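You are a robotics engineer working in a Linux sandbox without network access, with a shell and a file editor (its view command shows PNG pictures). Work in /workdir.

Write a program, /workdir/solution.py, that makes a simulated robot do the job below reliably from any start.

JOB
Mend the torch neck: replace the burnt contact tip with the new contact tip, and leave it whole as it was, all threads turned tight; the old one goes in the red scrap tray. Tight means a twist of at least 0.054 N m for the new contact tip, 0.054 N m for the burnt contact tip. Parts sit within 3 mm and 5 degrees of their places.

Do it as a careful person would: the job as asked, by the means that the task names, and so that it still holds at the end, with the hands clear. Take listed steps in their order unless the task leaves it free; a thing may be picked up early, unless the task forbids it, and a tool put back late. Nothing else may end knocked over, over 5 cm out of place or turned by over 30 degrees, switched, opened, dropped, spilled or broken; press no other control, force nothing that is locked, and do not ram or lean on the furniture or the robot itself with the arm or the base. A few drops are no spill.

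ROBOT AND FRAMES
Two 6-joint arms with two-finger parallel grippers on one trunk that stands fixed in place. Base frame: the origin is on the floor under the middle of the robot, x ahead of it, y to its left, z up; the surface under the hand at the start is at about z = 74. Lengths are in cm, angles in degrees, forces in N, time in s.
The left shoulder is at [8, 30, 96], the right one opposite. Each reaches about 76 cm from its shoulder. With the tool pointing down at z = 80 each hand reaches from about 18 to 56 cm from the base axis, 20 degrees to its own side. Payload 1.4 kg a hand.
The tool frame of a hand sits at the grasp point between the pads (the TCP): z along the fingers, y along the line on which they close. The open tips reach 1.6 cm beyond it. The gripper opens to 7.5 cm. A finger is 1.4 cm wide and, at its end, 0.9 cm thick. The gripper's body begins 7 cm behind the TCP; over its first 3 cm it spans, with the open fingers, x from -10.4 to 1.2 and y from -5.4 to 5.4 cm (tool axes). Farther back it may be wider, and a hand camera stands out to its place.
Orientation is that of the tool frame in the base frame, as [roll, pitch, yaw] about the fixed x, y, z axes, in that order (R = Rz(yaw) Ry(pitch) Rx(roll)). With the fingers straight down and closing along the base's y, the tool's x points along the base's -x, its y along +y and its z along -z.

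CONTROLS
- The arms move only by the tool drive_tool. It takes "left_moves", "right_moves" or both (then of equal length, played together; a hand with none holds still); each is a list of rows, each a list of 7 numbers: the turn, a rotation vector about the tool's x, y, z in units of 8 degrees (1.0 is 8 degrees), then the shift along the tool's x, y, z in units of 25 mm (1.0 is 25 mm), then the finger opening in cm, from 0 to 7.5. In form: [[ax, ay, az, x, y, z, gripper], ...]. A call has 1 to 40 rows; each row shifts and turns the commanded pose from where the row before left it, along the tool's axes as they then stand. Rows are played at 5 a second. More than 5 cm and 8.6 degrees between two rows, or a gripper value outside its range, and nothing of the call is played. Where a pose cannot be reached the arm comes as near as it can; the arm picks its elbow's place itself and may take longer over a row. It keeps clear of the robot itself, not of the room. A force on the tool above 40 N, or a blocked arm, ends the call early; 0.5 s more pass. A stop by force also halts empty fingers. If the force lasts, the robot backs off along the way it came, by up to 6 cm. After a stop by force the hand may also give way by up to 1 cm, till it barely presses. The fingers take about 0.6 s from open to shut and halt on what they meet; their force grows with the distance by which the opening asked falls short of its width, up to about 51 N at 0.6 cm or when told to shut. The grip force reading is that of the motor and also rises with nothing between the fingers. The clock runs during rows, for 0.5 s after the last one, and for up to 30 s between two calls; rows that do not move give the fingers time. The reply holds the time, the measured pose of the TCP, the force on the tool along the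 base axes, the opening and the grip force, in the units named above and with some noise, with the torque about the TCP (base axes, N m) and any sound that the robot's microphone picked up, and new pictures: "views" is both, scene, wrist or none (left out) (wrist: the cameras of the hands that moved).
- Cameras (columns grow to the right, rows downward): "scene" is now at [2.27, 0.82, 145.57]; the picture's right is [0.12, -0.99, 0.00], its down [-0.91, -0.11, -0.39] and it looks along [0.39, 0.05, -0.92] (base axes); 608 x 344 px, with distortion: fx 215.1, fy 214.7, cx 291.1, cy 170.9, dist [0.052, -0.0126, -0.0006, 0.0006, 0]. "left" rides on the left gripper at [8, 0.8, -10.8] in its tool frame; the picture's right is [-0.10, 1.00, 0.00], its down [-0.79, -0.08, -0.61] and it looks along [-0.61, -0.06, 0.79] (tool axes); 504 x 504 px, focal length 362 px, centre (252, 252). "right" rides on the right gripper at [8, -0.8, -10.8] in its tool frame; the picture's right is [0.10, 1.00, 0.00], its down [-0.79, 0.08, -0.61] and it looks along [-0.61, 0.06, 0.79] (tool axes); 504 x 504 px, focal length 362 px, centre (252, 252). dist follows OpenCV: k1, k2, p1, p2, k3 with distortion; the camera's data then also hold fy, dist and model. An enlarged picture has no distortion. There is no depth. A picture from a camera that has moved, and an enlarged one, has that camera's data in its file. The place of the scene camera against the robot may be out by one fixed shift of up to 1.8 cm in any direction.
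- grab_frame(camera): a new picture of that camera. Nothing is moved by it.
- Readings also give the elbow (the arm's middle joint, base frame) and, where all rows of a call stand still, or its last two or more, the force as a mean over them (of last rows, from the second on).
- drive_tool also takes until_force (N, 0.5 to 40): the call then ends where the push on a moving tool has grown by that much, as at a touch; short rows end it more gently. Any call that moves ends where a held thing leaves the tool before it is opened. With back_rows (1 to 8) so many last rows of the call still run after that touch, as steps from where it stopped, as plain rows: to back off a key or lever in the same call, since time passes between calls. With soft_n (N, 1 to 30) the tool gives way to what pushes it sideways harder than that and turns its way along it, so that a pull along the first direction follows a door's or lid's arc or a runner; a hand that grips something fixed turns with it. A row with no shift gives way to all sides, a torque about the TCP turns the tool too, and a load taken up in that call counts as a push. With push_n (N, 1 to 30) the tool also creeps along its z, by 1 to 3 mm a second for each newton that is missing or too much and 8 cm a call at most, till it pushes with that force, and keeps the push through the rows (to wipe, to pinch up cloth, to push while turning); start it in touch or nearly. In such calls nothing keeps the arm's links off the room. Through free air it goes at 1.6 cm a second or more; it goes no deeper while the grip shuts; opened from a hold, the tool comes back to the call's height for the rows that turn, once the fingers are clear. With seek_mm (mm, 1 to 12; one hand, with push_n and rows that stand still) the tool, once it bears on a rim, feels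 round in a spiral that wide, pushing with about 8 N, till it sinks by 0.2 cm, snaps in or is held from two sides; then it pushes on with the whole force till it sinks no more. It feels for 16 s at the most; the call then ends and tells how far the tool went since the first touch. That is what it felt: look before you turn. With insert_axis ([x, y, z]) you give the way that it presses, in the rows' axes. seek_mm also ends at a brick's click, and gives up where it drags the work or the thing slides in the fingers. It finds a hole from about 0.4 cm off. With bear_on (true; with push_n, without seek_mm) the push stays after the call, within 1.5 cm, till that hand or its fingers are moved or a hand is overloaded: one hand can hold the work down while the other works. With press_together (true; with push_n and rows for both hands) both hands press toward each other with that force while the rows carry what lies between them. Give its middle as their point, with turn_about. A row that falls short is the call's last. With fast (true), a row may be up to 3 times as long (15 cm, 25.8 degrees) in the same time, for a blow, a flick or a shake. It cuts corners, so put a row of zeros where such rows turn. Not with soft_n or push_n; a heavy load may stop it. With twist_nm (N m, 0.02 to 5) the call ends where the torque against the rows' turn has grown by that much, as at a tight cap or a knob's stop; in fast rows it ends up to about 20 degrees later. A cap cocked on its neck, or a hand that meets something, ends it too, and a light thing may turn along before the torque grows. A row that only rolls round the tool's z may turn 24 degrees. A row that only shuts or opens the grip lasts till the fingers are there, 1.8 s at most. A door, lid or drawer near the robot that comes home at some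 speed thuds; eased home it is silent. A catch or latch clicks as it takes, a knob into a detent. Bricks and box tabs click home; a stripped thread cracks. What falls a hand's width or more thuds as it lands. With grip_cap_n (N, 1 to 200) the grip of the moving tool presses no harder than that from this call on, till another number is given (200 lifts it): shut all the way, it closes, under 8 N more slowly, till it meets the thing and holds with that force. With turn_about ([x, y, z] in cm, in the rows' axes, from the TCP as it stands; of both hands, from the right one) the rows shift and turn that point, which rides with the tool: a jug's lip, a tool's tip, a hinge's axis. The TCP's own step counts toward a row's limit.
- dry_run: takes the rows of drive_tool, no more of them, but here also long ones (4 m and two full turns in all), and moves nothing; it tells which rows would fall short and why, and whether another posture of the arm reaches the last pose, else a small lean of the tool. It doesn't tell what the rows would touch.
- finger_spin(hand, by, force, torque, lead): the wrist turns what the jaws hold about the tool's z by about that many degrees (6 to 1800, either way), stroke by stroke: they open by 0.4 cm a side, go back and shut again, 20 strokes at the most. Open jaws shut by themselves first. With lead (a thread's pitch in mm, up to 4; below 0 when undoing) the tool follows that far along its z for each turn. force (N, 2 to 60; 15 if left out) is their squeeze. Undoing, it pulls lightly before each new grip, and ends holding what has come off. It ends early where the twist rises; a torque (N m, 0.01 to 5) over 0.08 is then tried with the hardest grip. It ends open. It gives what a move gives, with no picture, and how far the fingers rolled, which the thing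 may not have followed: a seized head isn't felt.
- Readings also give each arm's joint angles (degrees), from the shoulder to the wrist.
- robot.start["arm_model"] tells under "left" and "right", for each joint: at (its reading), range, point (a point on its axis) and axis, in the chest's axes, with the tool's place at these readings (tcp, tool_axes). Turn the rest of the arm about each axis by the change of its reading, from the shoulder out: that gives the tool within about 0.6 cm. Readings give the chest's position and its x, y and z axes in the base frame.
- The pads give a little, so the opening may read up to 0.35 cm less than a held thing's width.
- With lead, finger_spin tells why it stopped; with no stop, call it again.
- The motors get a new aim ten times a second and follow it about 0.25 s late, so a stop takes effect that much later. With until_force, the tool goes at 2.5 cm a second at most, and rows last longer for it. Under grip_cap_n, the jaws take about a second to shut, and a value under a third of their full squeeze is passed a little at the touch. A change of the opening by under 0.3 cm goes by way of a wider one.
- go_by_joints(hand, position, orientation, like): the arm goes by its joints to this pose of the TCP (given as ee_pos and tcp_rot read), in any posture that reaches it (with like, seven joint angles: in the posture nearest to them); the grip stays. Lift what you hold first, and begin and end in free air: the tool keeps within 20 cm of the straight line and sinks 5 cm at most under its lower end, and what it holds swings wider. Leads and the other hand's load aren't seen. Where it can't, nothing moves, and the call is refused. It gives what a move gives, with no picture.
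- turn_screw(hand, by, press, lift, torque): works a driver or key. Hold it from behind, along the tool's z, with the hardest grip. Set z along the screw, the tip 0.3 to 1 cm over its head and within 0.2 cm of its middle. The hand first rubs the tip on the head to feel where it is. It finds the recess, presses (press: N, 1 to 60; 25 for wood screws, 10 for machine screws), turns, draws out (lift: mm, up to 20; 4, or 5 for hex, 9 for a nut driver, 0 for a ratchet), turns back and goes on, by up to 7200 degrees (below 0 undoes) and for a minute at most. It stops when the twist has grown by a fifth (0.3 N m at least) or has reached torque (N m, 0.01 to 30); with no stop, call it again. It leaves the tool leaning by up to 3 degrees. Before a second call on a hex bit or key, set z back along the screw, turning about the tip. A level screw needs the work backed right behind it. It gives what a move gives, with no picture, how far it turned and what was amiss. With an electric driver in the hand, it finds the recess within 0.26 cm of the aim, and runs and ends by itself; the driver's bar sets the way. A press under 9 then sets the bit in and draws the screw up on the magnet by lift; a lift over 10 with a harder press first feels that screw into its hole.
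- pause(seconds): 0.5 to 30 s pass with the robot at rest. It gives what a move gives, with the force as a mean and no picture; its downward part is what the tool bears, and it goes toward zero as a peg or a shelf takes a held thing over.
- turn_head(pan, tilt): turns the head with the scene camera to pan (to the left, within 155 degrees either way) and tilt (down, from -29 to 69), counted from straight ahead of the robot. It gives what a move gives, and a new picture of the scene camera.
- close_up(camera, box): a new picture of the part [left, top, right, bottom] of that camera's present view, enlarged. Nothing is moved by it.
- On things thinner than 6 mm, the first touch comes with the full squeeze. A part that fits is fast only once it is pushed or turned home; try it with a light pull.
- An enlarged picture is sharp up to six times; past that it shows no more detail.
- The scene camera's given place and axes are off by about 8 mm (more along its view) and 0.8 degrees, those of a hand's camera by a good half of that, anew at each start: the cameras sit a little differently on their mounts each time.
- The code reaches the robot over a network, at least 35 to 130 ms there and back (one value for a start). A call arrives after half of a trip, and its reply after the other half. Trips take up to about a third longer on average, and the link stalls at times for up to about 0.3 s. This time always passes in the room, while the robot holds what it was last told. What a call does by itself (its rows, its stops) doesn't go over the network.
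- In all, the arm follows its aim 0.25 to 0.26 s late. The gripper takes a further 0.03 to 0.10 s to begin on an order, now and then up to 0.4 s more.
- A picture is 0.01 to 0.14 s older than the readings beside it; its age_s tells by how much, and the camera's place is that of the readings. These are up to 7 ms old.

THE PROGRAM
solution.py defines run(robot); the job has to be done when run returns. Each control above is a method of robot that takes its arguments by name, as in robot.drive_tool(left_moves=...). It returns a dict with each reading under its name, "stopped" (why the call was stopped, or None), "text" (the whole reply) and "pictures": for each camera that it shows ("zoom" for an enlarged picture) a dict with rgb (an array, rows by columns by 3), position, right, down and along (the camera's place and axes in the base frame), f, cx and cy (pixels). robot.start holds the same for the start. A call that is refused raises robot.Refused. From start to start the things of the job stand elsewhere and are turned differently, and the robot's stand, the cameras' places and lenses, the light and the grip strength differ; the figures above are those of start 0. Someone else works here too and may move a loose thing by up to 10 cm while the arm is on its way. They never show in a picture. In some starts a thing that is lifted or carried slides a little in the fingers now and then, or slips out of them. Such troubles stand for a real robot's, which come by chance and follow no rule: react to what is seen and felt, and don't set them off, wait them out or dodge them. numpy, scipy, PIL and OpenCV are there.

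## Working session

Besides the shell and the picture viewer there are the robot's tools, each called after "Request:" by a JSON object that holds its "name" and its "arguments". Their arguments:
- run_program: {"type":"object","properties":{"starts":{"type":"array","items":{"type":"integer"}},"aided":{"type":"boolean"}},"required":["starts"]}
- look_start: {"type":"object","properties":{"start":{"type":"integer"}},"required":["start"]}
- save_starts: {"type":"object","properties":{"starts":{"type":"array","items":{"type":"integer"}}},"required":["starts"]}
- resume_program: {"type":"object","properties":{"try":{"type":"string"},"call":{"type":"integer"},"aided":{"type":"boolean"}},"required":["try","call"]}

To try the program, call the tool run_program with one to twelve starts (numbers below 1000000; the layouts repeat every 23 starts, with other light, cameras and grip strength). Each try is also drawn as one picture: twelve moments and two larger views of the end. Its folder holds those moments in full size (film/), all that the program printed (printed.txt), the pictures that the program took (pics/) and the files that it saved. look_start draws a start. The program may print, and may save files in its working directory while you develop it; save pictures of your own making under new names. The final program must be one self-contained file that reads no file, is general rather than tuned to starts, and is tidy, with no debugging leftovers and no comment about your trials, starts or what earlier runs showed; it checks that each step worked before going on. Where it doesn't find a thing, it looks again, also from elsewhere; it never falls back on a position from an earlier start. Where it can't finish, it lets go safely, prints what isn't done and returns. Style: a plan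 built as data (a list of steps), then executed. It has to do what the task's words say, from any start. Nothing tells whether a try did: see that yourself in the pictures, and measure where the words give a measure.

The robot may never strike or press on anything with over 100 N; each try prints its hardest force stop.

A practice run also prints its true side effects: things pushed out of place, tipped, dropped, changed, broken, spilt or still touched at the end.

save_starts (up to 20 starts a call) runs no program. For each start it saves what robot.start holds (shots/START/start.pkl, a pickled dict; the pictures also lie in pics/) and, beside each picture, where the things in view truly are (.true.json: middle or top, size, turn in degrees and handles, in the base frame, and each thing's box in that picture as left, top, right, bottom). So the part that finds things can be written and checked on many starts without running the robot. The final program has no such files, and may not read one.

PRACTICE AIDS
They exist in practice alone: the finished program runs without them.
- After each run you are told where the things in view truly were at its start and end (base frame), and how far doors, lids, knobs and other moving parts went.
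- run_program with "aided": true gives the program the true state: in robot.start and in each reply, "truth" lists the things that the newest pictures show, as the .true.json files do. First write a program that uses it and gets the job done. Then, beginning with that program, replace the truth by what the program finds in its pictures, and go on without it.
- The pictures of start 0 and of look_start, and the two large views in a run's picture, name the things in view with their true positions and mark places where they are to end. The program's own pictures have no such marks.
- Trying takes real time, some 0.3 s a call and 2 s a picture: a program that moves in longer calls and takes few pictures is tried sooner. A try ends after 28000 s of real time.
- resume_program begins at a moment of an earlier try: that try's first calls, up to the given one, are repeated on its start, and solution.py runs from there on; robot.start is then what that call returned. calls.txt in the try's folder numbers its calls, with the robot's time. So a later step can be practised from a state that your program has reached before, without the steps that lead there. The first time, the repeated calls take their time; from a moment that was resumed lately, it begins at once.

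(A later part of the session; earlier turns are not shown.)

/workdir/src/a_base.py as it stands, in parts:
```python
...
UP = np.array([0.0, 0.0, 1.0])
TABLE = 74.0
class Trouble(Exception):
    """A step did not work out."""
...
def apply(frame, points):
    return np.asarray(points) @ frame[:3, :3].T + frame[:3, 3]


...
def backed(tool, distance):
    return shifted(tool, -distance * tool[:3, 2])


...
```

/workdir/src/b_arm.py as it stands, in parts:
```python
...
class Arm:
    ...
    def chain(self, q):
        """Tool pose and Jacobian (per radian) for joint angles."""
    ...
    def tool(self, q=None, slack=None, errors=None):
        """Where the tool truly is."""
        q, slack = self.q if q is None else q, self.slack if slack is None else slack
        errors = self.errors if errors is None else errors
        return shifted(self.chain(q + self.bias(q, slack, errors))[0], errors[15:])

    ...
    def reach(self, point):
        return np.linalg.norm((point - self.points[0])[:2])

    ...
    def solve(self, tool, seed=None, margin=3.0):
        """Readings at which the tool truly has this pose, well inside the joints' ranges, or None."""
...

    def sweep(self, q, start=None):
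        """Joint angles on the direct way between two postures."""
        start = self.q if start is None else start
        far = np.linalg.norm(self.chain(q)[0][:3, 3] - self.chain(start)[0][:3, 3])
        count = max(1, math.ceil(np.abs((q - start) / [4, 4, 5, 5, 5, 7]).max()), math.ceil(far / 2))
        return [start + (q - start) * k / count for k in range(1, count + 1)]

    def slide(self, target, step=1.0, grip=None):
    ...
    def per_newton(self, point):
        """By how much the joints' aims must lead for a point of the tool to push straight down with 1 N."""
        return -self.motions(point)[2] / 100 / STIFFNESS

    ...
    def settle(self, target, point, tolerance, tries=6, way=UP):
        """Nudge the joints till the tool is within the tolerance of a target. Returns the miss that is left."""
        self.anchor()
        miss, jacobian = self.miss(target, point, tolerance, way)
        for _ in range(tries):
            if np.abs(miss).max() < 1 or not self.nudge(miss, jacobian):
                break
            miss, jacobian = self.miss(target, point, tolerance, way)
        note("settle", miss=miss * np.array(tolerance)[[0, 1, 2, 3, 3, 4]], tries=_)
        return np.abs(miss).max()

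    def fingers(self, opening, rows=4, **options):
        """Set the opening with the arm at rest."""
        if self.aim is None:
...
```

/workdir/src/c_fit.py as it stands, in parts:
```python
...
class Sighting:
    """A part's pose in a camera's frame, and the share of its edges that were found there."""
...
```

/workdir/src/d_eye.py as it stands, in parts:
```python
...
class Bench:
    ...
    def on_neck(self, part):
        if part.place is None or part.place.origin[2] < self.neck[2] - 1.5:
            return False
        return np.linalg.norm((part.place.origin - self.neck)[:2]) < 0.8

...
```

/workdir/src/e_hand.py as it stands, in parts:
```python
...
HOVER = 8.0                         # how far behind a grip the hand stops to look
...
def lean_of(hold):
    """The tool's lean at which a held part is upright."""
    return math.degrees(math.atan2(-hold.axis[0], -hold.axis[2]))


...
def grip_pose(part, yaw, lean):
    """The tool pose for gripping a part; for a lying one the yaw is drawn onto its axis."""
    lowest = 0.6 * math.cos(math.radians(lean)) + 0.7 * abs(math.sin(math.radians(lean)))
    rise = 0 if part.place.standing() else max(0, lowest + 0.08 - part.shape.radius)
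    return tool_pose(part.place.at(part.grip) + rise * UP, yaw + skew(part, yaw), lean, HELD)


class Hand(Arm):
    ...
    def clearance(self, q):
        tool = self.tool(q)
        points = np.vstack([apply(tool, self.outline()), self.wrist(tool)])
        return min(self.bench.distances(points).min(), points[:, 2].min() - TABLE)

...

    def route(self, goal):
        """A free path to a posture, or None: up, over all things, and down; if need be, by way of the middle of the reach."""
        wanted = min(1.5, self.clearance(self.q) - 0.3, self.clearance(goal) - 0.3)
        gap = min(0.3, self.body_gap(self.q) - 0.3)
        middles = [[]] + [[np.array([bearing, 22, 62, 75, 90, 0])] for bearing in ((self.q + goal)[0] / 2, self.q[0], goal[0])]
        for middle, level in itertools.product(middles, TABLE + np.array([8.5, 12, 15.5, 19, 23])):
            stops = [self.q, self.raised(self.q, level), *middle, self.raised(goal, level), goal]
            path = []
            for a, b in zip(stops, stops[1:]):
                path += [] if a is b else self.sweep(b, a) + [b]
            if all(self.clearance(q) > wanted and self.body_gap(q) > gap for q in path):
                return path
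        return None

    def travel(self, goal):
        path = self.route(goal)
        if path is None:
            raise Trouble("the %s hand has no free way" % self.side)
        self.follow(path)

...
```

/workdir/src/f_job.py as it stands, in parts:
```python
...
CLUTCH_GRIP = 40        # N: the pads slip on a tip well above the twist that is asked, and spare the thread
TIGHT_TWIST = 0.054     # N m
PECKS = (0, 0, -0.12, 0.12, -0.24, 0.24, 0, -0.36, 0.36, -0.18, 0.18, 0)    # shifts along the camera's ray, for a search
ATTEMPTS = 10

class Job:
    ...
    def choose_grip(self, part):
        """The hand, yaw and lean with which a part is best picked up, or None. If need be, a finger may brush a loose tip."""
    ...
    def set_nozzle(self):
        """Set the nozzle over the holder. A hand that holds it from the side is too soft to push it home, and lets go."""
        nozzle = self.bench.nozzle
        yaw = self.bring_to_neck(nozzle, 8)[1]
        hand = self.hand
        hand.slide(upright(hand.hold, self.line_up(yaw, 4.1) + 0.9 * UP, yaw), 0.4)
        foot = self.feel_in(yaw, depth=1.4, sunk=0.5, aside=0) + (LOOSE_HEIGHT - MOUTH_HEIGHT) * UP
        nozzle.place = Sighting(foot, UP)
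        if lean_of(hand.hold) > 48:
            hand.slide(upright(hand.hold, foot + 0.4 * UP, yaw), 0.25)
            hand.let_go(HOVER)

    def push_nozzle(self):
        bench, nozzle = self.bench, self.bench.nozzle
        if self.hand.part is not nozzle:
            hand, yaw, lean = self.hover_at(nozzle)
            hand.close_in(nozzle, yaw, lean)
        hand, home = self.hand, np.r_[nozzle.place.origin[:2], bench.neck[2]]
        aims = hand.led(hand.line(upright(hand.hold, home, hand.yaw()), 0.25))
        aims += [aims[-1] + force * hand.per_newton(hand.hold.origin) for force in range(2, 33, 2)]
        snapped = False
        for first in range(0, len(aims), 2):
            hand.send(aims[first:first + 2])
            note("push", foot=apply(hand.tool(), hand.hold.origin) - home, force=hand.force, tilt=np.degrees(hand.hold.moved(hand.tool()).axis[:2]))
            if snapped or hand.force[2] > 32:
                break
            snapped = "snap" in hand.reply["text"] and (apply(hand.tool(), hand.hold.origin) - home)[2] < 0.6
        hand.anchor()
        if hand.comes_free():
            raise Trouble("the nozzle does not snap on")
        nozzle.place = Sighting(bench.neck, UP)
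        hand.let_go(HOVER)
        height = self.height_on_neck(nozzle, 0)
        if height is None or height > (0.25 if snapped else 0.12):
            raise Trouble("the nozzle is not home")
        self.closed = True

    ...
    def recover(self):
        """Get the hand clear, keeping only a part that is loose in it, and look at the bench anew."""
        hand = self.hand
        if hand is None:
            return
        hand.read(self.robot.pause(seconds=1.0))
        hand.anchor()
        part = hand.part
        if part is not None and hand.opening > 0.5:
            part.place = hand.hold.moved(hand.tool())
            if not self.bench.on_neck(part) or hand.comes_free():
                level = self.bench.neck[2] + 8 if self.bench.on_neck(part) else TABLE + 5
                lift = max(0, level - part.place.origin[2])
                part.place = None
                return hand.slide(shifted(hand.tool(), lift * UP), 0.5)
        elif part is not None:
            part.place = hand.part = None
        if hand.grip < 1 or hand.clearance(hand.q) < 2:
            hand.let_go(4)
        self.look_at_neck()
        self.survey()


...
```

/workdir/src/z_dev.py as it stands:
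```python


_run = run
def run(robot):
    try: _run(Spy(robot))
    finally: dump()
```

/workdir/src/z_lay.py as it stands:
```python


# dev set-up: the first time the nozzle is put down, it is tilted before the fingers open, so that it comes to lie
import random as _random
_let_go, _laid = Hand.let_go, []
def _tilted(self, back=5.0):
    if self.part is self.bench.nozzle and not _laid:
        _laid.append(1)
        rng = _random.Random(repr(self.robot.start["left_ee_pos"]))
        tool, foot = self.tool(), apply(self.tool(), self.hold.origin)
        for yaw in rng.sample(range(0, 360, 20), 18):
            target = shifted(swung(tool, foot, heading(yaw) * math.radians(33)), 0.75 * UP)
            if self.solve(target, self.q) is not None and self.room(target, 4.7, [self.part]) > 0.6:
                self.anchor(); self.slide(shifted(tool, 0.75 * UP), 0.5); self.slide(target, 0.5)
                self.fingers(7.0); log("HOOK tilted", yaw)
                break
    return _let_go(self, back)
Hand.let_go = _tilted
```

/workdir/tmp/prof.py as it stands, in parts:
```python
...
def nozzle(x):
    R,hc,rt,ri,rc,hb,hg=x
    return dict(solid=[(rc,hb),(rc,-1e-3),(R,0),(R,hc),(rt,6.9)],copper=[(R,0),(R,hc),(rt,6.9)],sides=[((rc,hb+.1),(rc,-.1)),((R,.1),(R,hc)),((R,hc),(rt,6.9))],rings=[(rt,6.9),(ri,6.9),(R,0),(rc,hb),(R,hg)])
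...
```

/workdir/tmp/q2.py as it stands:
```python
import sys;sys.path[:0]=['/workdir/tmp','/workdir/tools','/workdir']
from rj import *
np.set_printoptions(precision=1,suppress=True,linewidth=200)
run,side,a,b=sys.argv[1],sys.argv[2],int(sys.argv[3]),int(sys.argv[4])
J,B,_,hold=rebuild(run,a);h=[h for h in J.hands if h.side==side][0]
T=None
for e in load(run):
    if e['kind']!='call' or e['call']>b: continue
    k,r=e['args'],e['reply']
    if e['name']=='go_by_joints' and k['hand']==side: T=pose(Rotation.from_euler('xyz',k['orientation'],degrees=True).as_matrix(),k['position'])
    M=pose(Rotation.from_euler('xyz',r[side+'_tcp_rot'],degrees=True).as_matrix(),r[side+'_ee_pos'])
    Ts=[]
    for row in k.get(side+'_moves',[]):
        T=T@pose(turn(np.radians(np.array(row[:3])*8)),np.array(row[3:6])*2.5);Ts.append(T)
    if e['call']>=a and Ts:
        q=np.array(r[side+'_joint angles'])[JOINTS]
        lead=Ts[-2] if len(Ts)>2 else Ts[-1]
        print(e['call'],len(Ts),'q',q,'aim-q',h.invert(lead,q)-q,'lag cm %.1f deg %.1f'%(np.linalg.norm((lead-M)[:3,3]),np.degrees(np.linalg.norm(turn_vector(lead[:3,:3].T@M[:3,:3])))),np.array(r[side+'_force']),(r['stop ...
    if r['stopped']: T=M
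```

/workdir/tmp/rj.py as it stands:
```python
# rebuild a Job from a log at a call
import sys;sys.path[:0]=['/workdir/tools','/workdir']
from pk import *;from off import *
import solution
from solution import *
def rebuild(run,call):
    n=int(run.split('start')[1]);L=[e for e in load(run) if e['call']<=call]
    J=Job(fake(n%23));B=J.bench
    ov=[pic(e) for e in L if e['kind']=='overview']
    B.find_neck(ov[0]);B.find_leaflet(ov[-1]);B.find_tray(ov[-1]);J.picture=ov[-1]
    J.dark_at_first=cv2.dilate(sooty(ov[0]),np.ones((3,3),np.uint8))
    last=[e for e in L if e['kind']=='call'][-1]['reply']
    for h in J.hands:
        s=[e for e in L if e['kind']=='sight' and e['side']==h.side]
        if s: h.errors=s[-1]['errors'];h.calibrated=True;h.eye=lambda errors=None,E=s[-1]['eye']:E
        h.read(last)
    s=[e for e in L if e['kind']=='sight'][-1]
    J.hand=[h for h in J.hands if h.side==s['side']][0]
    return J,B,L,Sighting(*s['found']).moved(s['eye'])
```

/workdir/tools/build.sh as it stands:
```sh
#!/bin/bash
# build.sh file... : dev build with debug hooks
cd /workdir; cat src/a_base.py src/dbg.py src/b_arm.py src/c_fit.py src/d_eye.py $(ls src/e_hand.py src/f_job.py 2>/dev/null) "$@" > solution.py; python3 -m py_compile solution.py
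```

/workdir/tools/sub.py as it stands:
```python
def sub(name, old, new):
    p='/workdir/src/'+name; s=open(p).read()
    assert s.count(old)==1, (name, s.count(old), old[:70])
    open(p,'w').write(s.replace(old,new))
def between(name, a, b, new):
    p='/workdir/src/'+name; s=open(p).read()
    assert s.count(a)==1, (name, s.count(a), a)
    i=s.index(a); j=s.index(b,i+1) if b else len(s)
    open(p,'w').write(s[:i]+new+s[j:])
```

```bash
cd /workdir; cp -r src bak/src_c8; cat > tmp/ed9.py <<'E'
import sys;sys.path[:0]=['/workdir/tools']
from sub import *
sub('b_arm.py','''    def sweep(self, q, start=None):
        """Joint angles on the direct way between two postures."""
        start = self.q if start is None else start
        far = np.linalg.norm(self.chain(q)[0][:3, 3] - self.chain(start)[0][:3, 3])
        count = max(1, math.ceil(np.abs((q - start) / [4, 4, 5, 5, 5, 7]).max()), math.ceil(far / 2))
        return [start + (q - start) * k / count for k in range(1, count + 1)]
''','''    def sweep(self, start, end, pace):
        """Joint angles on the direct way between two postures, at a share of the full pace."""
        far = np.linalg.norm(self.chain(end)[0][:3, 3] - self.chain(start)[0][:3, 3])
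        count = max(1, math.ceil(max(np.abs((end - start) / [4, 4, 5, 5, 5, 7]).max(), far / 2) / pace))
        return [start + (end - start) * k / count for k in range(1, count + 1)]
''')
sub('b_arm.py','''tries=_)
        return np.abs(miss).max()
''','''tries=_)
        if np.linalg.norm(apply(target, point) - apply(self.tool(), point)) > 1.0:
            raise Trouble("something holds up the %s hand" % self.side)
        return np.abs(miss).max()
''')
sub('e_hand.py','''    def route(self, goal):
        """A free path to a posture, or None: up, over all things, and down; if need be, by way of the middle of the reach."""
        wanted = min(1.5, self.clearance(self.q) - 0.3, self.clearance(goal) - 0.3)
''','''    def route(self, goal, wanted=1.5, pace=1.0):
        """A path to a posture with the wanted clearance, or None: up, over all things, and slowly down;
        if need be, by way of the middle of the reach."""
        wanted = min(wanted, self.clearance(self.q) - 0.3, self.clearance(goal) - 0.3)
''')
sub('e_hand.py','''            for a, b in zip(stops, stops[1:]):
                path += [] if a is b else self.sweep(b, a) + [b]
''','''            for a, b, share in zip(stops, stops[1:], [pace] * (len(stops) - 2) + [pace / 2]):
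                path += [] if a is b else self.sweep(a, b, share) + [b]
''')
sub('e_hand.py','''    def travel(self, goal):
        path = self.route(goal)
''','''    def travel(self, goal):
        """Go to a posture; a hand that is hemmed in creeps out with less clearance."""
        path = self.route(goal) or self.route(goal, 0.6, 0.5) or self.route(goal, 0.1, 0.3)
''')
sub('f_job.py','if lean_of(hand.hold) > 48:','if lean_of(hand.hold) > 42:')
sub('f_job.py','''        aims += [aims[-1] + force * hand.per_newton(hand.hold.origin) for force in range(2, 33, 2)]
''','''        pushes = [aims[-1] + force * hand.per_newton(hand.hold.origin) for force in range(2, 33, 2)]
        aims += [aim for aim in pushes if np.linalg.norm((hand.tool(aim) - hand.tool())[:3, 3]) < LONGEST_LEAD]
''')
sub('f_job.py','''TIGHT_TWIST = 0.054     # N m
''','''TIGHT_TWIST = 0.054     # N m
LONGEST_LEAD = 11.0     # how far the commanded pose may lie beyond the hand in a push
''')
sub('f_job.py','''                level = self.bench.neck[2] + 8 if self.bench.on_neck(part) else TABLE + 5
                lift = max(0, level - part.place.origin[2])
''','''                by_neck = np.linalg.norm(part.place.origin - self.bench.neck - 4 * UP) < 5.5
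                lift = max(0, (self.bench.neck[2] + 8 if by_neck else TABLE + 5) - part.place.origin[2])
''')
sub('z_lay.py','if self.part is self.bench.nozzle and not _laid:','if self.part is self.bench.nozzle and not _laid and apply(self.tool(), self.hold.origin)[2] < TABLE + 3:')
E
python3 tmp/ed9.py; grep -n "sweep(" src/*.py; bash tools/build.sh src/z_dev.py src/z_lay.py; cat > tmp/r2.py <<'E'
import sys,time;sys.path[:0]=['/workdir/tmp','/workdir/tools','/workdir']
from rj import *
np.set_printoptions(precision=1,suppress=True,linewidth=200)
J,B,L,hold=rebuild('040_start207',728);h=J.hand
B.nozzle.place=Sighting(B.neck+0.5*UP,UP)
for a in ((),(0.6,0.5),(0.1,0.3)):
    p=h.route(h.rest_q,*a);print(a,p and (len(p),min(map(h.clearance,p))))
(hand,yaw,lean)=J.choose_grip(B.nozzle);print(hand.side,yaw,lean)
g=h.solve(backed(grip_pose(B.nozzle,yaw,lean),HOVER))
for a in ((),(0.6,0.5),(0.1,0.3)):
    p=h.route(g,*a);print(a,p and (len(p),min(map(h.clearance,p))))
E
python3 tmp/r2.py; cd tmp; python3 smoke.py | tail -3; python3 mock.py | tail -5
```

```text
src/b_arm.py:208:    def sweep(self, start, end, pace):
src/e_hand.py:120:                path += [] if a is b else self.sweep(a, b, share) + [b]
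() None
(0.6, 0.5) (66, np.float64(0.7678250509640154))
(0.1, 0.3) (102, np.float64(0.5309603784411019))
left -44.03895913244333 30
() None
(0.6, 0.5) (53, np.float64(0.7678250509640154))
(0.1, 0.3) (85, np.float64(0.5309603784411019))
attrs {'astype', 'T', 'tolist'}
unused ['state', 'truth'] []
ok
Done: the new tip is tight, the nozzle is on, and the burnt tip is in the scrap tray.
148 calls
dragged to [-7.52 -8.04 -9.81]
dragged to [ 2.44 -5.62 -9.16]
moved to [-10.    -0.    -9.89]
```

```bash
cd /workdir; python3 - <<'E'
import sys;sys.path[:0]=['/workdir/tools']
from sub import *
sub('e_hand.py','self.route(goal, 0.6, 0.5) or self.route(goal, 0.1, 0.3)','self.route(goal, 0.7, 0.5) or self.route(goal, 0.3, 0.3)')
E
bash tools/build.sh src/z_dev.py src/z_lay.py
```

```text
(no output)
```

Request:
{"name": "run_program", "arguments": {"starts": [200,201,203,205,207,208,211,218], "aided": true}}

```text
start 200: the program ran to its end; ended at 872 s after 451 calls; force stops 0; side effects: none; picture: runs/041_start200/film.png
truly, at the start (base frame, cm): new contact tip middle [37.4, -17.4, 76.1], turned -164.0 degrees; gas nozzle middle [36.7, -12.7, 87.9], turned -135.0 degrees; red scrap tray top [42.7, 8.2, 74.4], turned 45.0 degrees; leaflet middle [54.5, -41.0, 87.3], turned -129.0 degrees; red scrap tray middle [42.7, 8.2, 75.4], turned -135.0 degrees; green plug middle [62.9, 35.6, 74.7], turned -45.0 degrees; black plug middle [67.3, 34.6, 74.7], turned -45.0 degrees; yellow plug middle [68.9, 30.7, 74.7], turned -45.0 degrees; red plug middle [73.3, 29.5, 74.7], turned -45.0 degrees; blue plug middle [74.2, 24.9, 74.7], turned -45.0 degrees
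truly, at the end (base frame, cm): new contact tip middle [36.7, -12.7, 88.9], turned -142.0 degrees; gas nozzle middle [36.7, -12.6, 87.9], turned -112.0 degrees; red scrap tray top [42.7, 8.2, 74.4], turned 45.0 degrees; leaflet middle [54.5, -41.0, 87.3], turned -129.0 degrees; green plug middle [62.9, 35.6, 74.7], turned -45.0 degrees; red scrap tray middle [42.7, 8.2, 75.4], turned -135.0 degrees; black plug middle [67.3, 34.6, 74.7], turned -45.0 degrees
Done: the new tip is tight, the nozzle is on, and the burnt tip is in the scrap tray.

start 201: the program ran to its end; ended at 948 s after 513 calls; force stops 0; side effects: none; picture: runs/041_start201/film.png
truly, at the start (base frame, cm): new contact tip middle [44.8, 2.1, 76.1], turned 45.0 degrees; gas nozzle middle [39.9, 7.0, 87.9], turned -90.0 degrees; red scrap tray top [29.4, 26.0, 74.4], turned 90.0 degrees; red scrap tray middle [29.4, 26.0, 75.4], turned -90.0 degrees; leaflet middle [63.3, -6.3, 87.3], turned -76.0 degrees; green plug middle [24.2, 59.7, 74.7], turned 0.0 degrees; black plug middle [28.1, 62.1, 74.7], turned 0.0 degrees
truly, at the end (base frame, cm): new contact tip middle [39.9, 7.0, 88.9], turned 134.0 degrees; gas nozzle middle [39.8, 7.1, 87.9], turned -178.0 degrees; burnt contact tip middle [29.4, 25.6, 76.5], turned -9.0 degrees; red scrap tray top [29.4, 26.0, 74.4], turned 90.0 degrees; red scrap tray middle [29.4, 26.0, 75.4], turned -90.0 degrees; green plug middle [24.2, 59.7, 74.7], turned 0.0 degrees; yellow plug middle [32.0, 60.5, 74.7], turned 0.0 degrees; blue plug middle [39.8, 60.1, 74.7], turned 0.0 degrees; red plug middle [35.9, 62.7, 74.7], turned 0.0 degrees
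Trouble: the nozzle has to be gripped anew
Trouble: a place is out of the right arm's reach
Done: the new tip is tight, the nozzle is on, and the burnt tip is in the scrap tray.

start 203: the program ran to its end; ended at 851 s after 431 calls; force stops 0; side effects: none; picture: runs/041_start203/film.png
truly, at the start (base frame, cm): gas nozzle middle [39.9, 7.0, 87.9], turned -90.0 degrees; red scrap tray top [29.4, 26.0, 74.4], turned 90.0 degrees; red scrap tray middle [29.4, 26.0, 75.4], turned -90.0 degrees; leaflet middle [61.8, 7.5, 87.3], turned -82.0 degrees
truly, at the end (base frame, cm): new contact tip middle [39.9, 7.0, 88.9], turned -142.0 degrees; gas nozzle middle [39.9, 7.0, 87.9], turned -102.0 degrees; burnt contact tip middle [31.2, 25.2, 75.0], turned -111.0 degrees; red scrap tray top [29.4, 26.0, 74.4], turned 90.0 degrees; red scrap tray middle [29.4, 26.0, 75.4], turned -90.0 degrees; green plug middle [24.2, 59.7, 74.7], turned 0.0 degrees; yellow plug middle [32.0, 60.5, 74.7], turned 0.0 degrees; black plug middle [28.1, 62.1, 74.7], turned 0.0 degrees; blue plug middle [39.8, 60.1, 74.7], turned 0.0 degrees; red plug middle [35.9, 62.7, 74.7], turned 0.0 degrees
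Done: the new tip is tight, the nozzle is on, and the burnt tip is in the scrap tray.

start 205: the program ran to its end; ended at 962 s after 523 calls; force stops 0; side effects: none; picture: runs/041_start205/film.png
truly, at the start (base frame, cm): new contact tip middle [41.5, -17.8, 76.1], turned 79.0 degrees; gas nozzle middle [43.8, -12.7, 87.9], turned -135.0 degrees; red scrap tray top [49.8, 8.2, 74.4], turned 45.0 degrees; red scrap tray middle [49.8, 8.2, 75.4], turned -135.0 degrees; leaflet middle [73.0, -27.6, 87.3], turned -135.0 degrees; green plug middle [69.9, 35.6, 74.7], turned -45.0 degrees; black plug middle [74.4, 34.6, 74.7], turned -45.0 degrees; yellow plug middle [76.0, 30.7, 74.7], turned -45.0 degrees; red plug middle [80.3, 29.5, 74.7], turned -45.0 degrees; blue plug middle [81.2, 24.9, 74.7], turned -45.0 degrees
truly, at the end (base frame, cm): gas nozzle middle [43.7, -12.7, 87.9], turned -33.0 degrees; burnt contact tip middle [49.3, 7.8, 75.0], turned -50.0 degrees; red scrap tray top [49.8, 8.2, 74.4], turned 45.0 degrees; red scrap tray middle [49.8, 8.2, 75.4], turned -135.0 degrees
Trouble: the nozzle does not snap on
Done: the new tip is tight, the nozzle is on, and the burnt tip is in the scrap tray.

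start 207: the program ran to its end; ended at 938 s after 498 calls; force stops 0; side effects: none; picture: runs/041_start207/film.png
truly, at the start (base frame, cm): new contact tip middle [52.5, -8.3, 76.1], turned -7.0 degrees; gas nozzle middle [44.9, -8.0, 87.9], turned -90.0 degrees; red scrap tray top [34.4, 11.0, 74.4], turned 90.0 degrees; yellow plug middle [37.0, 45.5, 74.7], turned 0.0 degrees; blue plug middle [44.8, 45.1, 74.7], turned 0.0 degrees; red plug middle [40.9, 47.7, 74.7], turned 0.0 degrees; green plug middle [29.2, 44.7, 74.7], turned 0.0 degrees; black plug middle [33.1, 47.1, 74.7], turned 0.0 degrees; red scrap tray middle [34.4, 11.0, 75.4], turned -90.0 degrees; leaflet middle [66.0, 0.5, 87.3], turned -91.0 degrees
truly, at the end (base frame, cm): new contact tip middle [44.9, -8.0, 88.9], turned 63.0 degrees; gas nozzle middle [44.9, -8.0, 87.9], turned 15.0 degrees; burnt contact tip middle [34.9, 11.6, 76.5], turned -14.0 degrees; red scrap tray top [34.4, 11.0, 74.4], turned 90.0 degrees; green plug middle [29.2, 44.7, 74.7], turned 0.0 degrees; black plug middle [33.1, 47.1, 74.7], turned 0.0 degrees; yellow plug middle [37.0, 45.5, 74.7], turned 0.0 degrees; red plug middle [40.9, 47.7, 74.7], turned 0.0 degrees; blue plug middle [44.8, 45.1, 74.7], turned 0.0 degrees; red scrap tray middle [34.4, 11.0, 75.4], turned -90.0 degrees
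Trouble: the nozzle has to be gripped anew
Done: the new tip is tight, the nozzle is on, and the burnt tip is in the scrap tray.

start 208: the program ran to its end; ended at 898 s after 454 calls; force stops 0; side effects: none; picture: runs/041_start208/film.png
truly, at the start (base frame, cm): new contact tip middle [47.4, -21.2, 76.1], turned -42.0 degrees; gas nozzle middle [44.9, -3.0, 87.9], turned -90.0 degrees; red scrap tray top [34.4, 16.0, 74.4], turned 90.0 degrees; red scrap tray middle [34.4, 16.0, 75.4], turned -90.0 degrees; yellow plug middle [37.0, 50.5, 74.7], turned 0.0 degrees; blue plug middle [44.8, 50.1, 74.7], turned 0.0 degrees; green plug middle [29.2, 49.7, 74.7], turned 0.0 degrees; red plug middle [40.9, 52.7, 74.7], turned 0.0 degrees; black plug middle [33.1, 52.1, 74.7], turned 0.0 degrees; leaflet middle [63.6, -4.1, 87.3], turned -89.0 degrees
truly, at the end (base frame, cm): new contact tip middle [44.9, -3.0, 88.9], turned 62.0 degrees; gas nozzle middle [44.9, -3.1, 87.9], turned -160.0 degrees; burnt contact tip middle [35.1, 17.1, 76.5], turned -12.0 degrees; red scrap tray top [34.4, 16.0, 74.4], turned 90.0 degrees; green plug middle [29.2, 49.7, 74.7], turned 0.0 degrees; black plug middle [33.1, 52.1, 74.7], turned 0.0 degrees; yellow plug middle [37.0, 50.5, 74.7], turned 0.0 degrees; red plug middle [40.9, 52.7, 74.7], turned 0.0 degrees; blue plug middle [44.8, 50.1, 74.7], turned 0.0 degrees; red scrap tray middle [34.4, 16.0, 75.4], turned -90.0 degrees
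Done: the new tip is tight, the nozzle is on, and the burnt tip is in the scrap tray.

start 211: the program ran to its end; ended at 874 s after 467 calls; force stops 0; side effects: none; picture: runs/041_start211/film.png
truly, at the start (base frame, cm): new contact tip middle [51.0, 7.6, 76.1], turned 132.0 degrees; gas nozzle middle [48.0, 1.3, 87.9], turned -45.0 degrees; red scrap tray top [48.2, -10.9, 74.4], turned 83.0 degrees; leaflet middle [62.7, 32.5, 87.3], turned -35.0 degrees; red scrap tray middle [48.2, -10.9, 75.4], turned -97.0 degrees
truly, at the end (base frame, cm): new contact tip middle [48.0, 1.3, 88.9], turned -114.0 degrees; gas nozzle middle [48.0, 1.3, 87.9], turned -120.0 degrees; burnt contact tip middle [49.8, -9.8, 75.0], turned -64.0 degrees; red scrap tray top [48.2, -10.9, 74.4], turned 83.0 degrees; leaflet middle [62.7, 32.5, 87.3], turned -35.0 degrees; red scrap tray middle [48.2, -10.9, 75.4], turned -97.0 degrees
Done: the new tip is tight, the nozzle is on, and the burnt tip is in the scrap tray.

start 218: the program ran to its end; ended at 837 s after 416 calls; force stops 0; side effects: none; picture: runs/041_start218/film.png
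truly, at the start (base frame, cm): new contact tip middle [29.6, -0.5, 76.1], turned -91.0 degrees; gas nozzle middle [34.9, 7.0, 87.9], turned -90.0 degrees; red scrap tray top [24.4, 26.0, 74.4], turned 90.0 degrees; red scrap tray middle [24.4, 26.0, 75.4], turned -90.0 degrees; leaflet middle [65.6, 14.1, 87.3], turned -92.0 degrees; green plug middle [19.2, 59.7, 74.7], turned 0.0 degrees; black plug middle [23.1, 62.1, 74.7], turned 0.0 degrees
truly, at the end (base frame, cm): new contact tip middle [34.9, 7.0, 88.9], turned -14.0 degrees; gas nozzle middle [34.9, 7.0, 87.9], turned 96.0 degrees; burnt contact tip middle [24.2, 24.7, 75.0], turned -158.0 degrees; red scrap tray top [24.4, 26.0, 74.4], turned 90.0 degrees; red scrap tray middle [24.4, 26.0, 75.4], turned -90.0 degrees; yellow plug middle [27.0, 60.5, 74.7], turned 0.0 degrees; blue plug middle [34.8, 60.1, 74.7], turned 0.0 degrees; green plug middle [19.2, 59.7, 74.7], turned 0.0 degrees; red plug middle [30.9, 62.7, 74.7], turned 0.0 degrees; black plug middle [23.1, 62.1, 74.7], turned 0.0 degrees
Done: the new tip is tight, the nozzle is on, and the burnt tip is in the scrap tray.
```

```bash
cd /workdir; grep -B14 -A12 "out of the right" runs/041_start201/log.txt | grep -v "tray\|overview" | cut -c1-200; echo ------; grep -A70 "set the nozzle on" runs/041_start205/log.txt | grep -v "tray\|overview\|sight\|TRUE" | cut -c1-200 | head -80; python3 tmp/r3.py | grep 041_
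```

```text
#409 t798 sight HOLDER q0.73 s0.92 room [39.28  6.34 84.48] [ 0. -0.] tool [ 0.78 -0.08  9.66] [-40.2   0.1]
calibrate [ 0.44  0.07  0.04  0.12  2.51 -1.54  0.32 -0.29 -0.11  0.25  0.2   0.41  0.07 -0.24 -0.25 -0.85 -0.14  0.  ] rms 0.32
#411 t802 fingertip side_=-1 at=(np.int64(297), np.int64(222)) top=445.14251708984375
#412 t802 fingertip side_=1 at=(np.int64(297), np.int64(235)) top=474.7099609375
#414 t802 sight HOLDER q0.78 s0.76 room [39.1   6.57 84.36] [ 0.7 -0.6] tool [ 0.26 -0.05 10.37] [-24.5  -0.8]
calibrate [ 0.41 -0.31  0.33 -0.62  2.47 -2.93  0.34  0.07  0.51  0.24  0.18  0.4  -0.01 -0.17 -0.3  -0.88 -0.22  0.  ] rms 0.61
#417 t806 sight HOLDER q0.82 s0.91 room [39.09  6.47 84.39] [0.2 0.2] tool [0.98 0.12 9.6 ] [-40.6  -0. ]
calibrate [ 0.4  -0.11  0.1  -0.91  2.45 -3.6   0.21  0.33  0.48  0.21  0.15  0.37 -0.1  -0.   -0.34 -0.92 -0.33 -0.  ] rms 0.68
#420 t812 sight HOLDER q0.73 s0.77 room [39.29  6.48 84.37] [ 0.1 -0.3] tool [ 0.67 -0.12 10.81] [-19.3   0.1]
calibrate [ 0.37  0.41 -0.18 -0.77  2.57 -3.1  -0.01  0.26  0.37  0.18  0.12  0.35 -0.18  0.12 -0.41 -1.   -0.4  -0.01] rms 0.68
#423 t816 sight HOLDER q0.77 s0.73 room [39.27  6.27 84.41] [ 0.5 -0.2] tool [-0.61  0.37 10.72] [-12.7  -0.8]
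calibrate [ 0.39  0.36 -0.11 -0.79  2.6  -3.1   0.01  0.22  0.37  0.18  0.13  0.35 -0.16  0.1  -0.4  -1.01 -0.39 -0.01] rms 0.65
#426 t819 sight HOLDER q0.78 s0.76 room [39.23  6.26 84.47] [ 0.8 -0.3] tool [-0.66  0.02  9.49] [-14.4  -0.9]
calibrate [ 0.4   0.28 -0.12 -0.82  2.65 -3.11  0.07  0.27  0.32  0.19  0.14  0.36 -0.14  0.08 -0.39 -1.02 -0.38 -0.01] rms 0.64
#427 t822 TROUBLE what=a place is out of the right arm's reach
#431 t830 survey name=nozzle likely=[(array([26.21,  9.16, 75.24]), array([0.59, 0.81, 0.  ]), np.float64(0.89))]
#431 t830 STEP name=set the nozzle on the neck
#432 t830 survey name=nozzle likely=[(array([26.21,  9.17, 75.24]), array([0.59, 0.81, 0.  ]), np.float64(0.89))]
#435 t837 sight NOZZLE q0.83 s0.86 room [25.53  8.88 75.45] [34.7 45.6] tool [-5.24  0.87  8.44] [-56.7  -8.4]
#435 t837 grip name=nozzle hand=right yaw=-9 lean=0
#439 t843 sight NOZZLE q0.80 s0.92 room [25.68  8.9  75.39] [34.8 45.5] tool [ 2.34 -0.11  9.1 ] [-57.3  -0.4]
#442 t847 sight NOZZLE q0.81 s0.93 room [25.58  8.97 75.38] [34.6 45.6] tool [ 2.16 -0.04  4.41] [-57.3   0. ]
#444 t850 sight NOZZLE q0.79 s0.90 room [25.47  8.98 75.4 ] [34.5 45.7] tool [2.1  0.06 0.68] [-57.3   0.2]
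------
#377 t761 STEP name=set the nozzle on the neck
#379 t766 survey name=nozzle likely=[(array([34.96, -7.  , 75.24]), array([-0.87, -0.5 ,  0.  ]), np.float64(0.9))]
#379 t766 grip name=nozzle hand=left yaw=-94 lean=0
#381 t768 fingertip side_=-1 at=(np.int64(203), np.int64(276)) top=106.49478149414062
#382 t768 fingertip side_=1 at=(np.int64(202), np.int64(280)) top=101.76819610595703
#384 t775 fingertip side_=-1 at=(np.int64(203), np.int64(276)) top=215.00242614746094
#385 t775 fingertip side_=1 at=(np.int64(202), np.int64(280)) top=212.75985717773438
calibrate [-0.33  0.1   0.09 -0.1   1.98 -0.75  0.09  0.05 -0.01 -0.34 -0.23 -0.22 -0.02 -0.14  0.03 -0.14  0.65 -0.  ] rms 0.16
#389 t779 fingertip side_=-1 at=(np.int64(203), np.int64(276)) top=313.2542724609375
#390 t779 fingertip side_=1 at=(np.int64(203), np.int64(280)) top=297.2895812988281
calibrate [-0.63  0.87 -1.16 -1.32  0.9  -1.55  0.5  -0.6  -0.11 -0.55 -0.12 -0.35  0.37  0.85  0.18 -0.72  1.82  0.  ] rms 0.80
#394 t783 fingertip side_=-1 at=(np.int64(203), np.int64(276)) top=412.969970703125
#395 t783 fingertip side_=1 at=(np.int64(203), np.int64(280)) top=348.1871032714844
calibrate [-0.56  0.76 -1.15 -1.37  1.17 -1.53  0.45 -0.33 -0.07 -0.59 -0.12 -0.37  0.34  1.03  0.17 -0.73  1.69  0.01] rms 0.73
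#399 t788 fingertip side_=-1 at=(np.int64(203), np.int64(276)) top=506.6841125488281
#400 t788 fingertip side_=1 at=(np.int64(203), np.int64(280)) top=456.92034912109375
calibrate [-0.58  0.66 -0.34 -1.59  1.48 -1.76 -0.08  0.44  0.16 -0.51 -0.09 -0.32  0.44  0.67  0.22 -0.49  1.33  0.  ] rms 0.89
calibrate [-0.57  0.43 -0.17 -1.42  1.67 -1.87 -0.01  0.41  0.15 -0.48 -0.07 -0.3   0.54  0.49  0.28 -0.44  1.2   0.01] rms 0.87
calibrate [-0.59  0.01 -0.29 -1.23  1.7  -2.08  0.22  0.54  0.33 -0.45 -0.07 -0.28  0.51  0.35  0.27 -0.39  1.13  0.01] rms 1.08
calibrate [-0.58 -0.09 -0.29 -1.19  1.73 -2.06  0.3   0.5   0.37 -0.45 -0.1  -0.28  0.41  0.35  0.22 -0.36  1.16  0.01] rms 1.15
#424 t820 settle miss=[ 0.11  0.15 -0.02 -1.16  1.16  0.33] tries=3
#443 t852 settle miss=[-0.05 -0.    0.31 -0.32 -0.29 -0.21] tries=5
#447 t854 settle miss=[-0.14 -0.07  0.01 -0.42 -0.36 -0.23] tries=0
#452 t860 settle miss=[-0.13  0.04  0.25 -0.26 -0.26  0.04] tries=1
#456 t865 settle miss=[0.02 0.04 0.28 0.47 0.39 0.04] tries=3
#458 t868 peck aim=[0. 0. 0.] foot=[-0.13  0.13 -1.43] rim=-0.25 force=[ 1.  -0.9 -0.5]
#462 t876 STEP name=push the nozzle home
#462 t876 grip name=nozzle hand=left yaw=0 lean=38
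#474 t897 push foot=[-0.25 -0.02  0.73] force=[-1.9  3.4  0.8] tilt=[-0.11  0.49]
#475 t898 push foot=[-0.26 -0.03  0.68] force=[-2.9  2.8  1.7] tilt=[-0.15  0.31]
#476 t899 push foot=[-0.31  0.02  0.24] force=[-1.6  2.6  4. ] tilt=[ 0.31 -0.37]
#477 t900 push foot=[-0.38  0.03  0.01] force=[-3.2  3.   9.1] tilt=[ 0.23 -0.86]
--
#486 t914 STEP name=set the nozzle on the neck
#493 t920 settle miss=[-0.1  -0.02  0.17  1.41  0.93  0.23] tries=1
#499 t928 settle miss=[ 0.06 -0.03 -0.27  1.38  1.34 -3.11] tries=2
#505 t935 settle miss=[-0.02  0.02  0.08  0.37  0.32 -2.97] tries=5
#507 t938 peck aim=[0. 0. 0.] foot=[-0.1   0.16 -1.18] rim=-0.25 force=[ 1.5 -1.2 -0.1]
#507 t938 STEP name=push the nozzle home
#508 t940 push foot=[-0.04  0.1   1.19] force=[ 0.4 -0.2 -0.6] tilt=[ 0.03 -0.23]
#509 t940 push foot=[ 0.09 -0.    0.92] force=[ 0.9 -0.4  1. ] tilt=[-0.15 -0.11]
#510 t942 push foot=[0.12 0.02 0.76] force=[-0.4  0.6  2.2] tilt=[-0.21 -0.16]
#511 t942 push foot=[0.11 0.01 0.41] force=[-0.5  1.   4.2] tilt=[-0.33  0.01]
#512 t944 push foot=[0.11 0.07 0.16] force=[-0.5  0.4 10.1] tilt=[-0.28 -0.2 ]
#513 t944 push foot=[ 0.07  0.12 -0.17] force=[-0.4  0.1 11.3] tilt=[-0.22 -0.28]
#514 !! drive_tool None ['heard: snap']
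#514 t945 push foot=[ 0.07  0.15 -0.46] force=[-0.4  1.  12.1] tilt=[-0.29 -0.33]
#516 t948 pull aim=0.6 rose=0.17 force=[ 0.6 -1.7 -6.1]
#517 t949 pull aim=1.2 rose=0.21 force=[  1.8  -1.1 -10.6]
#522 t956 height name=nozzle height=0.016402498009821853 plain=[-0.08 -0.16 -0.04]
#522 t956 STEP name=draw the hands clear
041_start200 6 (441, 18, 3.6, 5.3, -0.6, 12.1, '', '') (442, 18, 4.5, 7.9, 1.1, 17.2, 'SNAP', '') (443, 18, 5.7, 10.4, 2.1, 20.0, '', '')
041_start201 8 (503, 23, 6.5, 10.9, 3.1, 12.3, '', '') (504, 22, 8.0, 13.9, 4.7, 14.9, 'SNAP', '') (505, 22, 8.8, 15.5, 5.2, 17.4, '', '')
041_start203 6 (421, 25, 4.8, 7.7, 0.8, 13.3, '', '') (422, 24, 6.2, 10.6, 2.5, 16.5, 'SNAP', '') (423, 24, 7.8, 13.9, 4.0, 20.7, '', '')
041_start205 5 (476, 37, 3.9, 6.1, 2.5, 4.0, '', '') (477, 37, 6.7, 10.9, 5.1, 9.1, '', '') (478, 37, 9.4, 15.8, 7.5, 12.3, '', '')
041_start205 7 (512, 37, 4.5, 5.4, 0.3, 10.1, '', '') (513, 37, 7.0, 10.3, 3.3, 11.3, '', '') (514, 37, 8.2, 12.8, 5.1, 12.1, 'SNAP', '')
041_start207 6 (488, 21, 4.3, 5.9, -0.7, 12.8, '', '') (489, 21, 5.4, 8.4, 0.6, 14.2, 'SNAP', '') (490, 21, 7.0, 11.2, 1.5, 18.8, '', '')
041_start208 8 (444, 22, 5.8, 9.3, 1.9, 12.0, '', '') (445, 22, 7.1, 11.9, 2.9, 15.7, 'SNAP', '') (446, 22, 8.6, 14.7, 3.6, 20.0, '', '')
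041_start211 6 (457, 32, 5.3, 8.3, 2.6, 12.4, '', '') (458, 32, 7.7, 12.7, 4.8, 12.4, '', '') (459, 32, 9.6, 16.6, 7.1, 16.3, 'SNAP', '')
041_start218 6 (406, 24, 4.2, 6.8, 0.7, 15.3, '', '') (407, 24, 5.5, 9.8, 2.6, 17.1, 'SNAP', '') (408, 24, 7.0, 12.9, 3.9, 19.9, '', '')
```

```bash
cd /workdir; grep -h "blocked" runs/0[34]*/log.txt | cut -c1-140; grep -h -i "blocked" runs/037*/printed.txt | cut -c1-160;  python3 tmp/q2.py 040_start205 left 482 488 | cut -c1-200;  python3 tmp/q2.py 038_start208 right 470 477 | cut -c1-200; python3 tmp/q2.py 038_start208 left 470 477 | cut -c1-200; python3 tmp/q2.py 038_start201 left 380 387 | cut -c1-200;python3 tmp/q2.py 038_start201 right 380 387 | cut -c1-200;  python3 tmp/q2.py 041_start205 left 473 480 | cut -c1-200; python3 tmp/q2.py 041_start205 left 508 515 | cut -c1-200
```

```text
#508 !! drive_tool stopped in row 2 (left hand): the arm was blocked; the commanded pose is now the measured one ['stops so far: 1', 'stoppe
#508 t1068 TROUBLE what=the left arm stopped: stopped in row 2 (left hand): the arm was blocked; the commanded pose is now the measured one
#494 !! drive_tool stopped in row 2 (right hand): the arm was blocked; the commanded pose is now the measured one ['stops so far: 1', 'stopp
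#494 t1031 TROUBLE what=the right arm stopped: stopped in row 2 (right hand): the arm was blocked; the commanded pose is now the measured on
#491 !! drive_tool stopped in row 4 (right hand): the arm was blocked (forearm on something outside); the commanded pose is now the measured
#491 t1036 TROUBLE what=the right arm stopped: stopped in row 4 (right hand): the arm was blocked (forearm on something outside); the comman
#592 !! drive_tool stopped in row 2 (right hand): the arm was blocked; the commanded pose is now the measured one ['hardest press of base, t
#592 t1204 TROUBLE what=the right arm stopped: stopped in row 2 (right hand): the arm was blocked; the commanded pose is now the measured on
#476 !! drive_tool stopped in row 2 (right hand): the arm was blocked; the commanded pose is now the measured one ['stops so far: 1', 'stopp
#476 t1009 TROUBLE what=the right arm stopped: stopped in row 2 (right hand): the arm was blocked; the commanded pose is now the measured on
#487 !! drive_tool stopped in row 2 (left hand): the arm was blocked; the commanded pose is now the measured one ['stops so far: 1', 'stoppe
#487 t908 TROUBLE what=the left arm stopped: stopped in row 2 (left hand): the arm was blocked; the commanded pose is now the measured one
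Trouble: the right arm stopped: stopped in row 2 (right hand): the arm was blocked; the commanded pose is now the measured one
Trouble: the right arm stopped: stopped in row 2 (right hand): the arm was blocked; the commanded pose is now the measured one
Trouble: the right arm stopped: stopped in row 2 (right hand): the arm was blocked; the commanded pose is now the measured one
Trouble: the right arm stopped: stopped in row 2 (right hand): the arm was blocked; the commanded pose is now the measured one
Trouble: the right arm stopped: stopped in row 2 (right hand): the arm was blocked; the commanded pose is now the measured one
482 2 q [47.5 42.8 73.1 24.7 88.   2.6] aim-q [-0.4 -1.3  1.3 -2.3 -1.2  1. ] lag cm 1.1 deg 2.9 [ 1.9 -1.4  2.4] 
483 2 q [46.8 41.7 75.8 21.8 86.3  3.1] aim-q [-0.1 -0.9  1.2 -2.6 -0.9  1. ] lag cm 0.8 deg 2.5 [ 1.3 -0.3  3.3] 
484 2 q [46.9 41.6 76.7 20.9 86.3  3.3] aim-q [-0.2  0.8  1.4  1.  -0.8  0.8] lag cm 2.2 deg 3.4 [ 1.7 -0.5  2.1] 
485 2 q [46.9 41.6 77.3 20.2 86.3  3.3] aim-q [-0.2  2.4  1.8  4.3 -0.7  0.7] lag cm 5.0 deg 8.5 [ 0.7 -1.3  8.1] 
486 2 q [46.9 41.7 77.5 20.1 86.3  3.4] aim-q [-0.2  3.8  2.7  7.  -0.7  0.6] lag cm 7.9 deg 13.6 [ 0.9 -0.8 11. ] 
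487 2 q [46.9 41.5 77.6 19.8 86.4  3.5] aim-q [-0.2  5.6  3.6  9.9 -0.7  0.5] lag cm 11.1 deg 19.2 [-1.2  1.6  2.1] stopped in row 2 (left hand): the arm was blocked;
470 2 q [ 34.6  20.4 138.8 -50.4  90.7   0.5] aim-q [ 0.2  1.2  1.  -1.4  0.9 -0. ] lag cm 1.2 deg 1.1 [1.2 0.6 1.2] 
471 2 q [ 34.7  21.3 139.1 -51.7  90.7   0.5] aim-q [ 0.3  1.4  0.8 -1.2  1.1 -0. ] lag cm 1.2 deg 1.3 [0.9 0.4 1.2] 
472 2 q [ 34.8  22.6 139.2 -53.6  90.8   0.5] aim-q [ 0.4  1.2  0.8 -0.5  1.1 -0. ] lag cm 1.4 deg 1.7 [1.6 0.1 1.4] 
473 2 q [ 34.8  23.5 139.3 -54.9  90.8   0.5] aim-q [ 0.4  1.5  0.8 -0.3  1.1 -0. ] lag cm 1.7 deg 2.1 [0.7 0.7 2. ] 
474 2 q [ 34.8  24.  139.4 -55.6  90.8   0.4] aim-q [0.5 2.2 1.3 2.3 1.2 0.1] lag cm 3.6 deg 5.8 [-1.1 -1.5  4.9] 
475 2 q [ 34.8  24.5 139.5 -55.8  90.7   0.3] aim-q [0.5 3.  2.2 7.4 1.2 0.2] lag cm 7.2 deg 12.6 [0.5 0.5 6.7] 
476 2 q [ 34.8  24.9 139.6 -56.9  90.7   0.5] aim-q [ 0.5  3.9  3.2 13.4  1.2 -0. ] lag cm 11.2 deg 20.5 [-1.1 -1.4  1.7] stopped in row 2 (right hand): the arm was blocked
380 2 q [ 35.2   5.8 125.4   4.6  91.8   2.2] aim-q [-0.1  1.   1.5 -1.7 -0.1 -0. ] lag cm 1.3 deg 0.9 [-1.6  0.9  4.2] 
381 2 q [ 35.1   5.8 126.6   2.8  91.7   2.2] aim-q [ 0.   1.3  1.7 -2.1 -0.  -0. ] lag cm 1.4 deg 0.9 [-2.6  1.5  6.8] 
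382 2 q [ 35.2   5.8 127.6   0.8  91.8   2.2] aim-q [-0.1  2.   1.8  0.2 -0.1 -0. ] lag cm 2.9 deg 4.1 [-2.8  2.9 10.9] 
383 2 q [ 35.2   5.8 128.    0.4  91.7   2.2] aim-q [-0.1  3.1  2.5  3.7 -0.1 -0. ] lag cm 5.5 deg 9.3 [-2.1  1.5 13.2] 
384 2 q [ 35.2   5.9 128.7  -0.6  91.7   2.2] aim-q [-0.1  4.1  2.8  7.7 -0.1 -0.1] lag cm 7.8 deg 14.6 [-2.6  0.6 12.7] 
385 2 q [ 35.2   6.2 128.8  -0.3  91.7   2.2] aim-q [-0.1  4.9  3.8 10.4 -0.2 -0.1] lag cm 10.1 deg 19.1 [-3.3  1.7 17.7] 
386 2 q [ 35.3   6.7 129.1  -0.2  91.7   2.3] aim-q [-0.2  5.5  4.5 13.3 -0.2 -0.2] lag cm 12.1 deg 23.4 [-2.6  1.5 19.5] 
473 4 q [47.7 43.3 71.1 27.4 88.4  1.9] aim-q [-0.   0.4 -0.8  1.  -0.2  0. ] lag cm 0.1 deg 0.7 [0.1 0.  0.1] 
474 2 q [47.9 43.6 70.7 27.7 88.5  1.8] aim-q [ 0.2  2.  -1.4  0.7  1.  -0.9] lag cm 1.1 deg 1.9 [-1.9  3.4  0.8] 
475 2 q [48.  43.7 70.6 27.8 88.6  1.8] aim-q [ 0.2  2.6 -1.8  0.7  1.1 -0.9] lag cm 1.5 deg 2.1 [-2.9  2.8  1.7] 
476 2 q [48.  44.6 69.7 28.6 88.7  1.6] aim-q [ 0.2  3.3  0.1  2.5  1.2 -0.8] lag cm 3.9 deg 6.1 [-1.6  2.6  4. ] 
477 2 q [48.2 44.8 69.7 28.6 89.1  1.5] aim-q [-0.   4.6  1.1  5.1  0.9 -0.8] lag cm 6.7 deg 10.9 [-3.2  3.   9.1] 
478 2 q [48.2 45.  69.6 28.9 89.2  1.5] aim-q [-0.   6.   2.3  7.4  0.9 -0.8] lag cm 9.4 deg 15.8 [-1.2  1.2 12.3] 
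480 4 q [48.1 44.6 69.5 28.7 89.   1.7] aim-q [ 0.1 -2.  -2.2  2.   0.1 -0. ] lag cm 2.8 deg 2.1 [-0.8 -0.5 -7. ] 
508 2 q [46.6 44.7 67.3 31.6 82.2 -6.7] aim-q [ 0.   1.3  0.2 -0.9 -0.   0. ] lag cm 1.2 deg 0.6 [ 0.4 -0.2 -0.6] 
509 2 q [46.6 45.  67.5 30.9 82.2 -6.7] aim-q [ 0.   1.1  0.9 -1.4 -0.1  0. ] lag cm 1.4 deg 0.7 [ 0.9 -0.4  1. ] 
510 2 q [46.6 45.  67.7 30.7 82.3 -6.7] aim-q [ 0.   1.3  1.6 -2.4 -0.2  0. ] lag cm 1.7 deg 0.6 [-0.4  0.6  2.2] 
511 2 q [46.6 45.1 68.6 29.6 82.3 -6.7] aim-q [ 0.   1.4  1.5 -2.5 -0.2  0.1] lag cm 1.9 deg 0.6 [-0.5  1.   4.2] 
512 2 q [46.7 45.2 69.  29.2 82.4 -6.8] aim-q [-0.1  2.9  2.2  0.3  0.1  0.1] lag cm 4.5 deg 5.4 [-0.5  0.4 10.1] 
513 2 q [46.7 45.2 69.5 28.7 82.5 -6.8] aim-q [-0.1  4.5  2.7  3.3  0.3  0. ] lag cm 7.0 deg 10.3 [-0.4  0.1 11.3] 
514 1 q [46.7 45.3 70.  28.1 82.5 -6.8] aim-q [-0.1  5.1  2.7  5.1  0.5  0. ] lag cm 8.2 deg 12.8 [-0.4  1.  12.1] 
```

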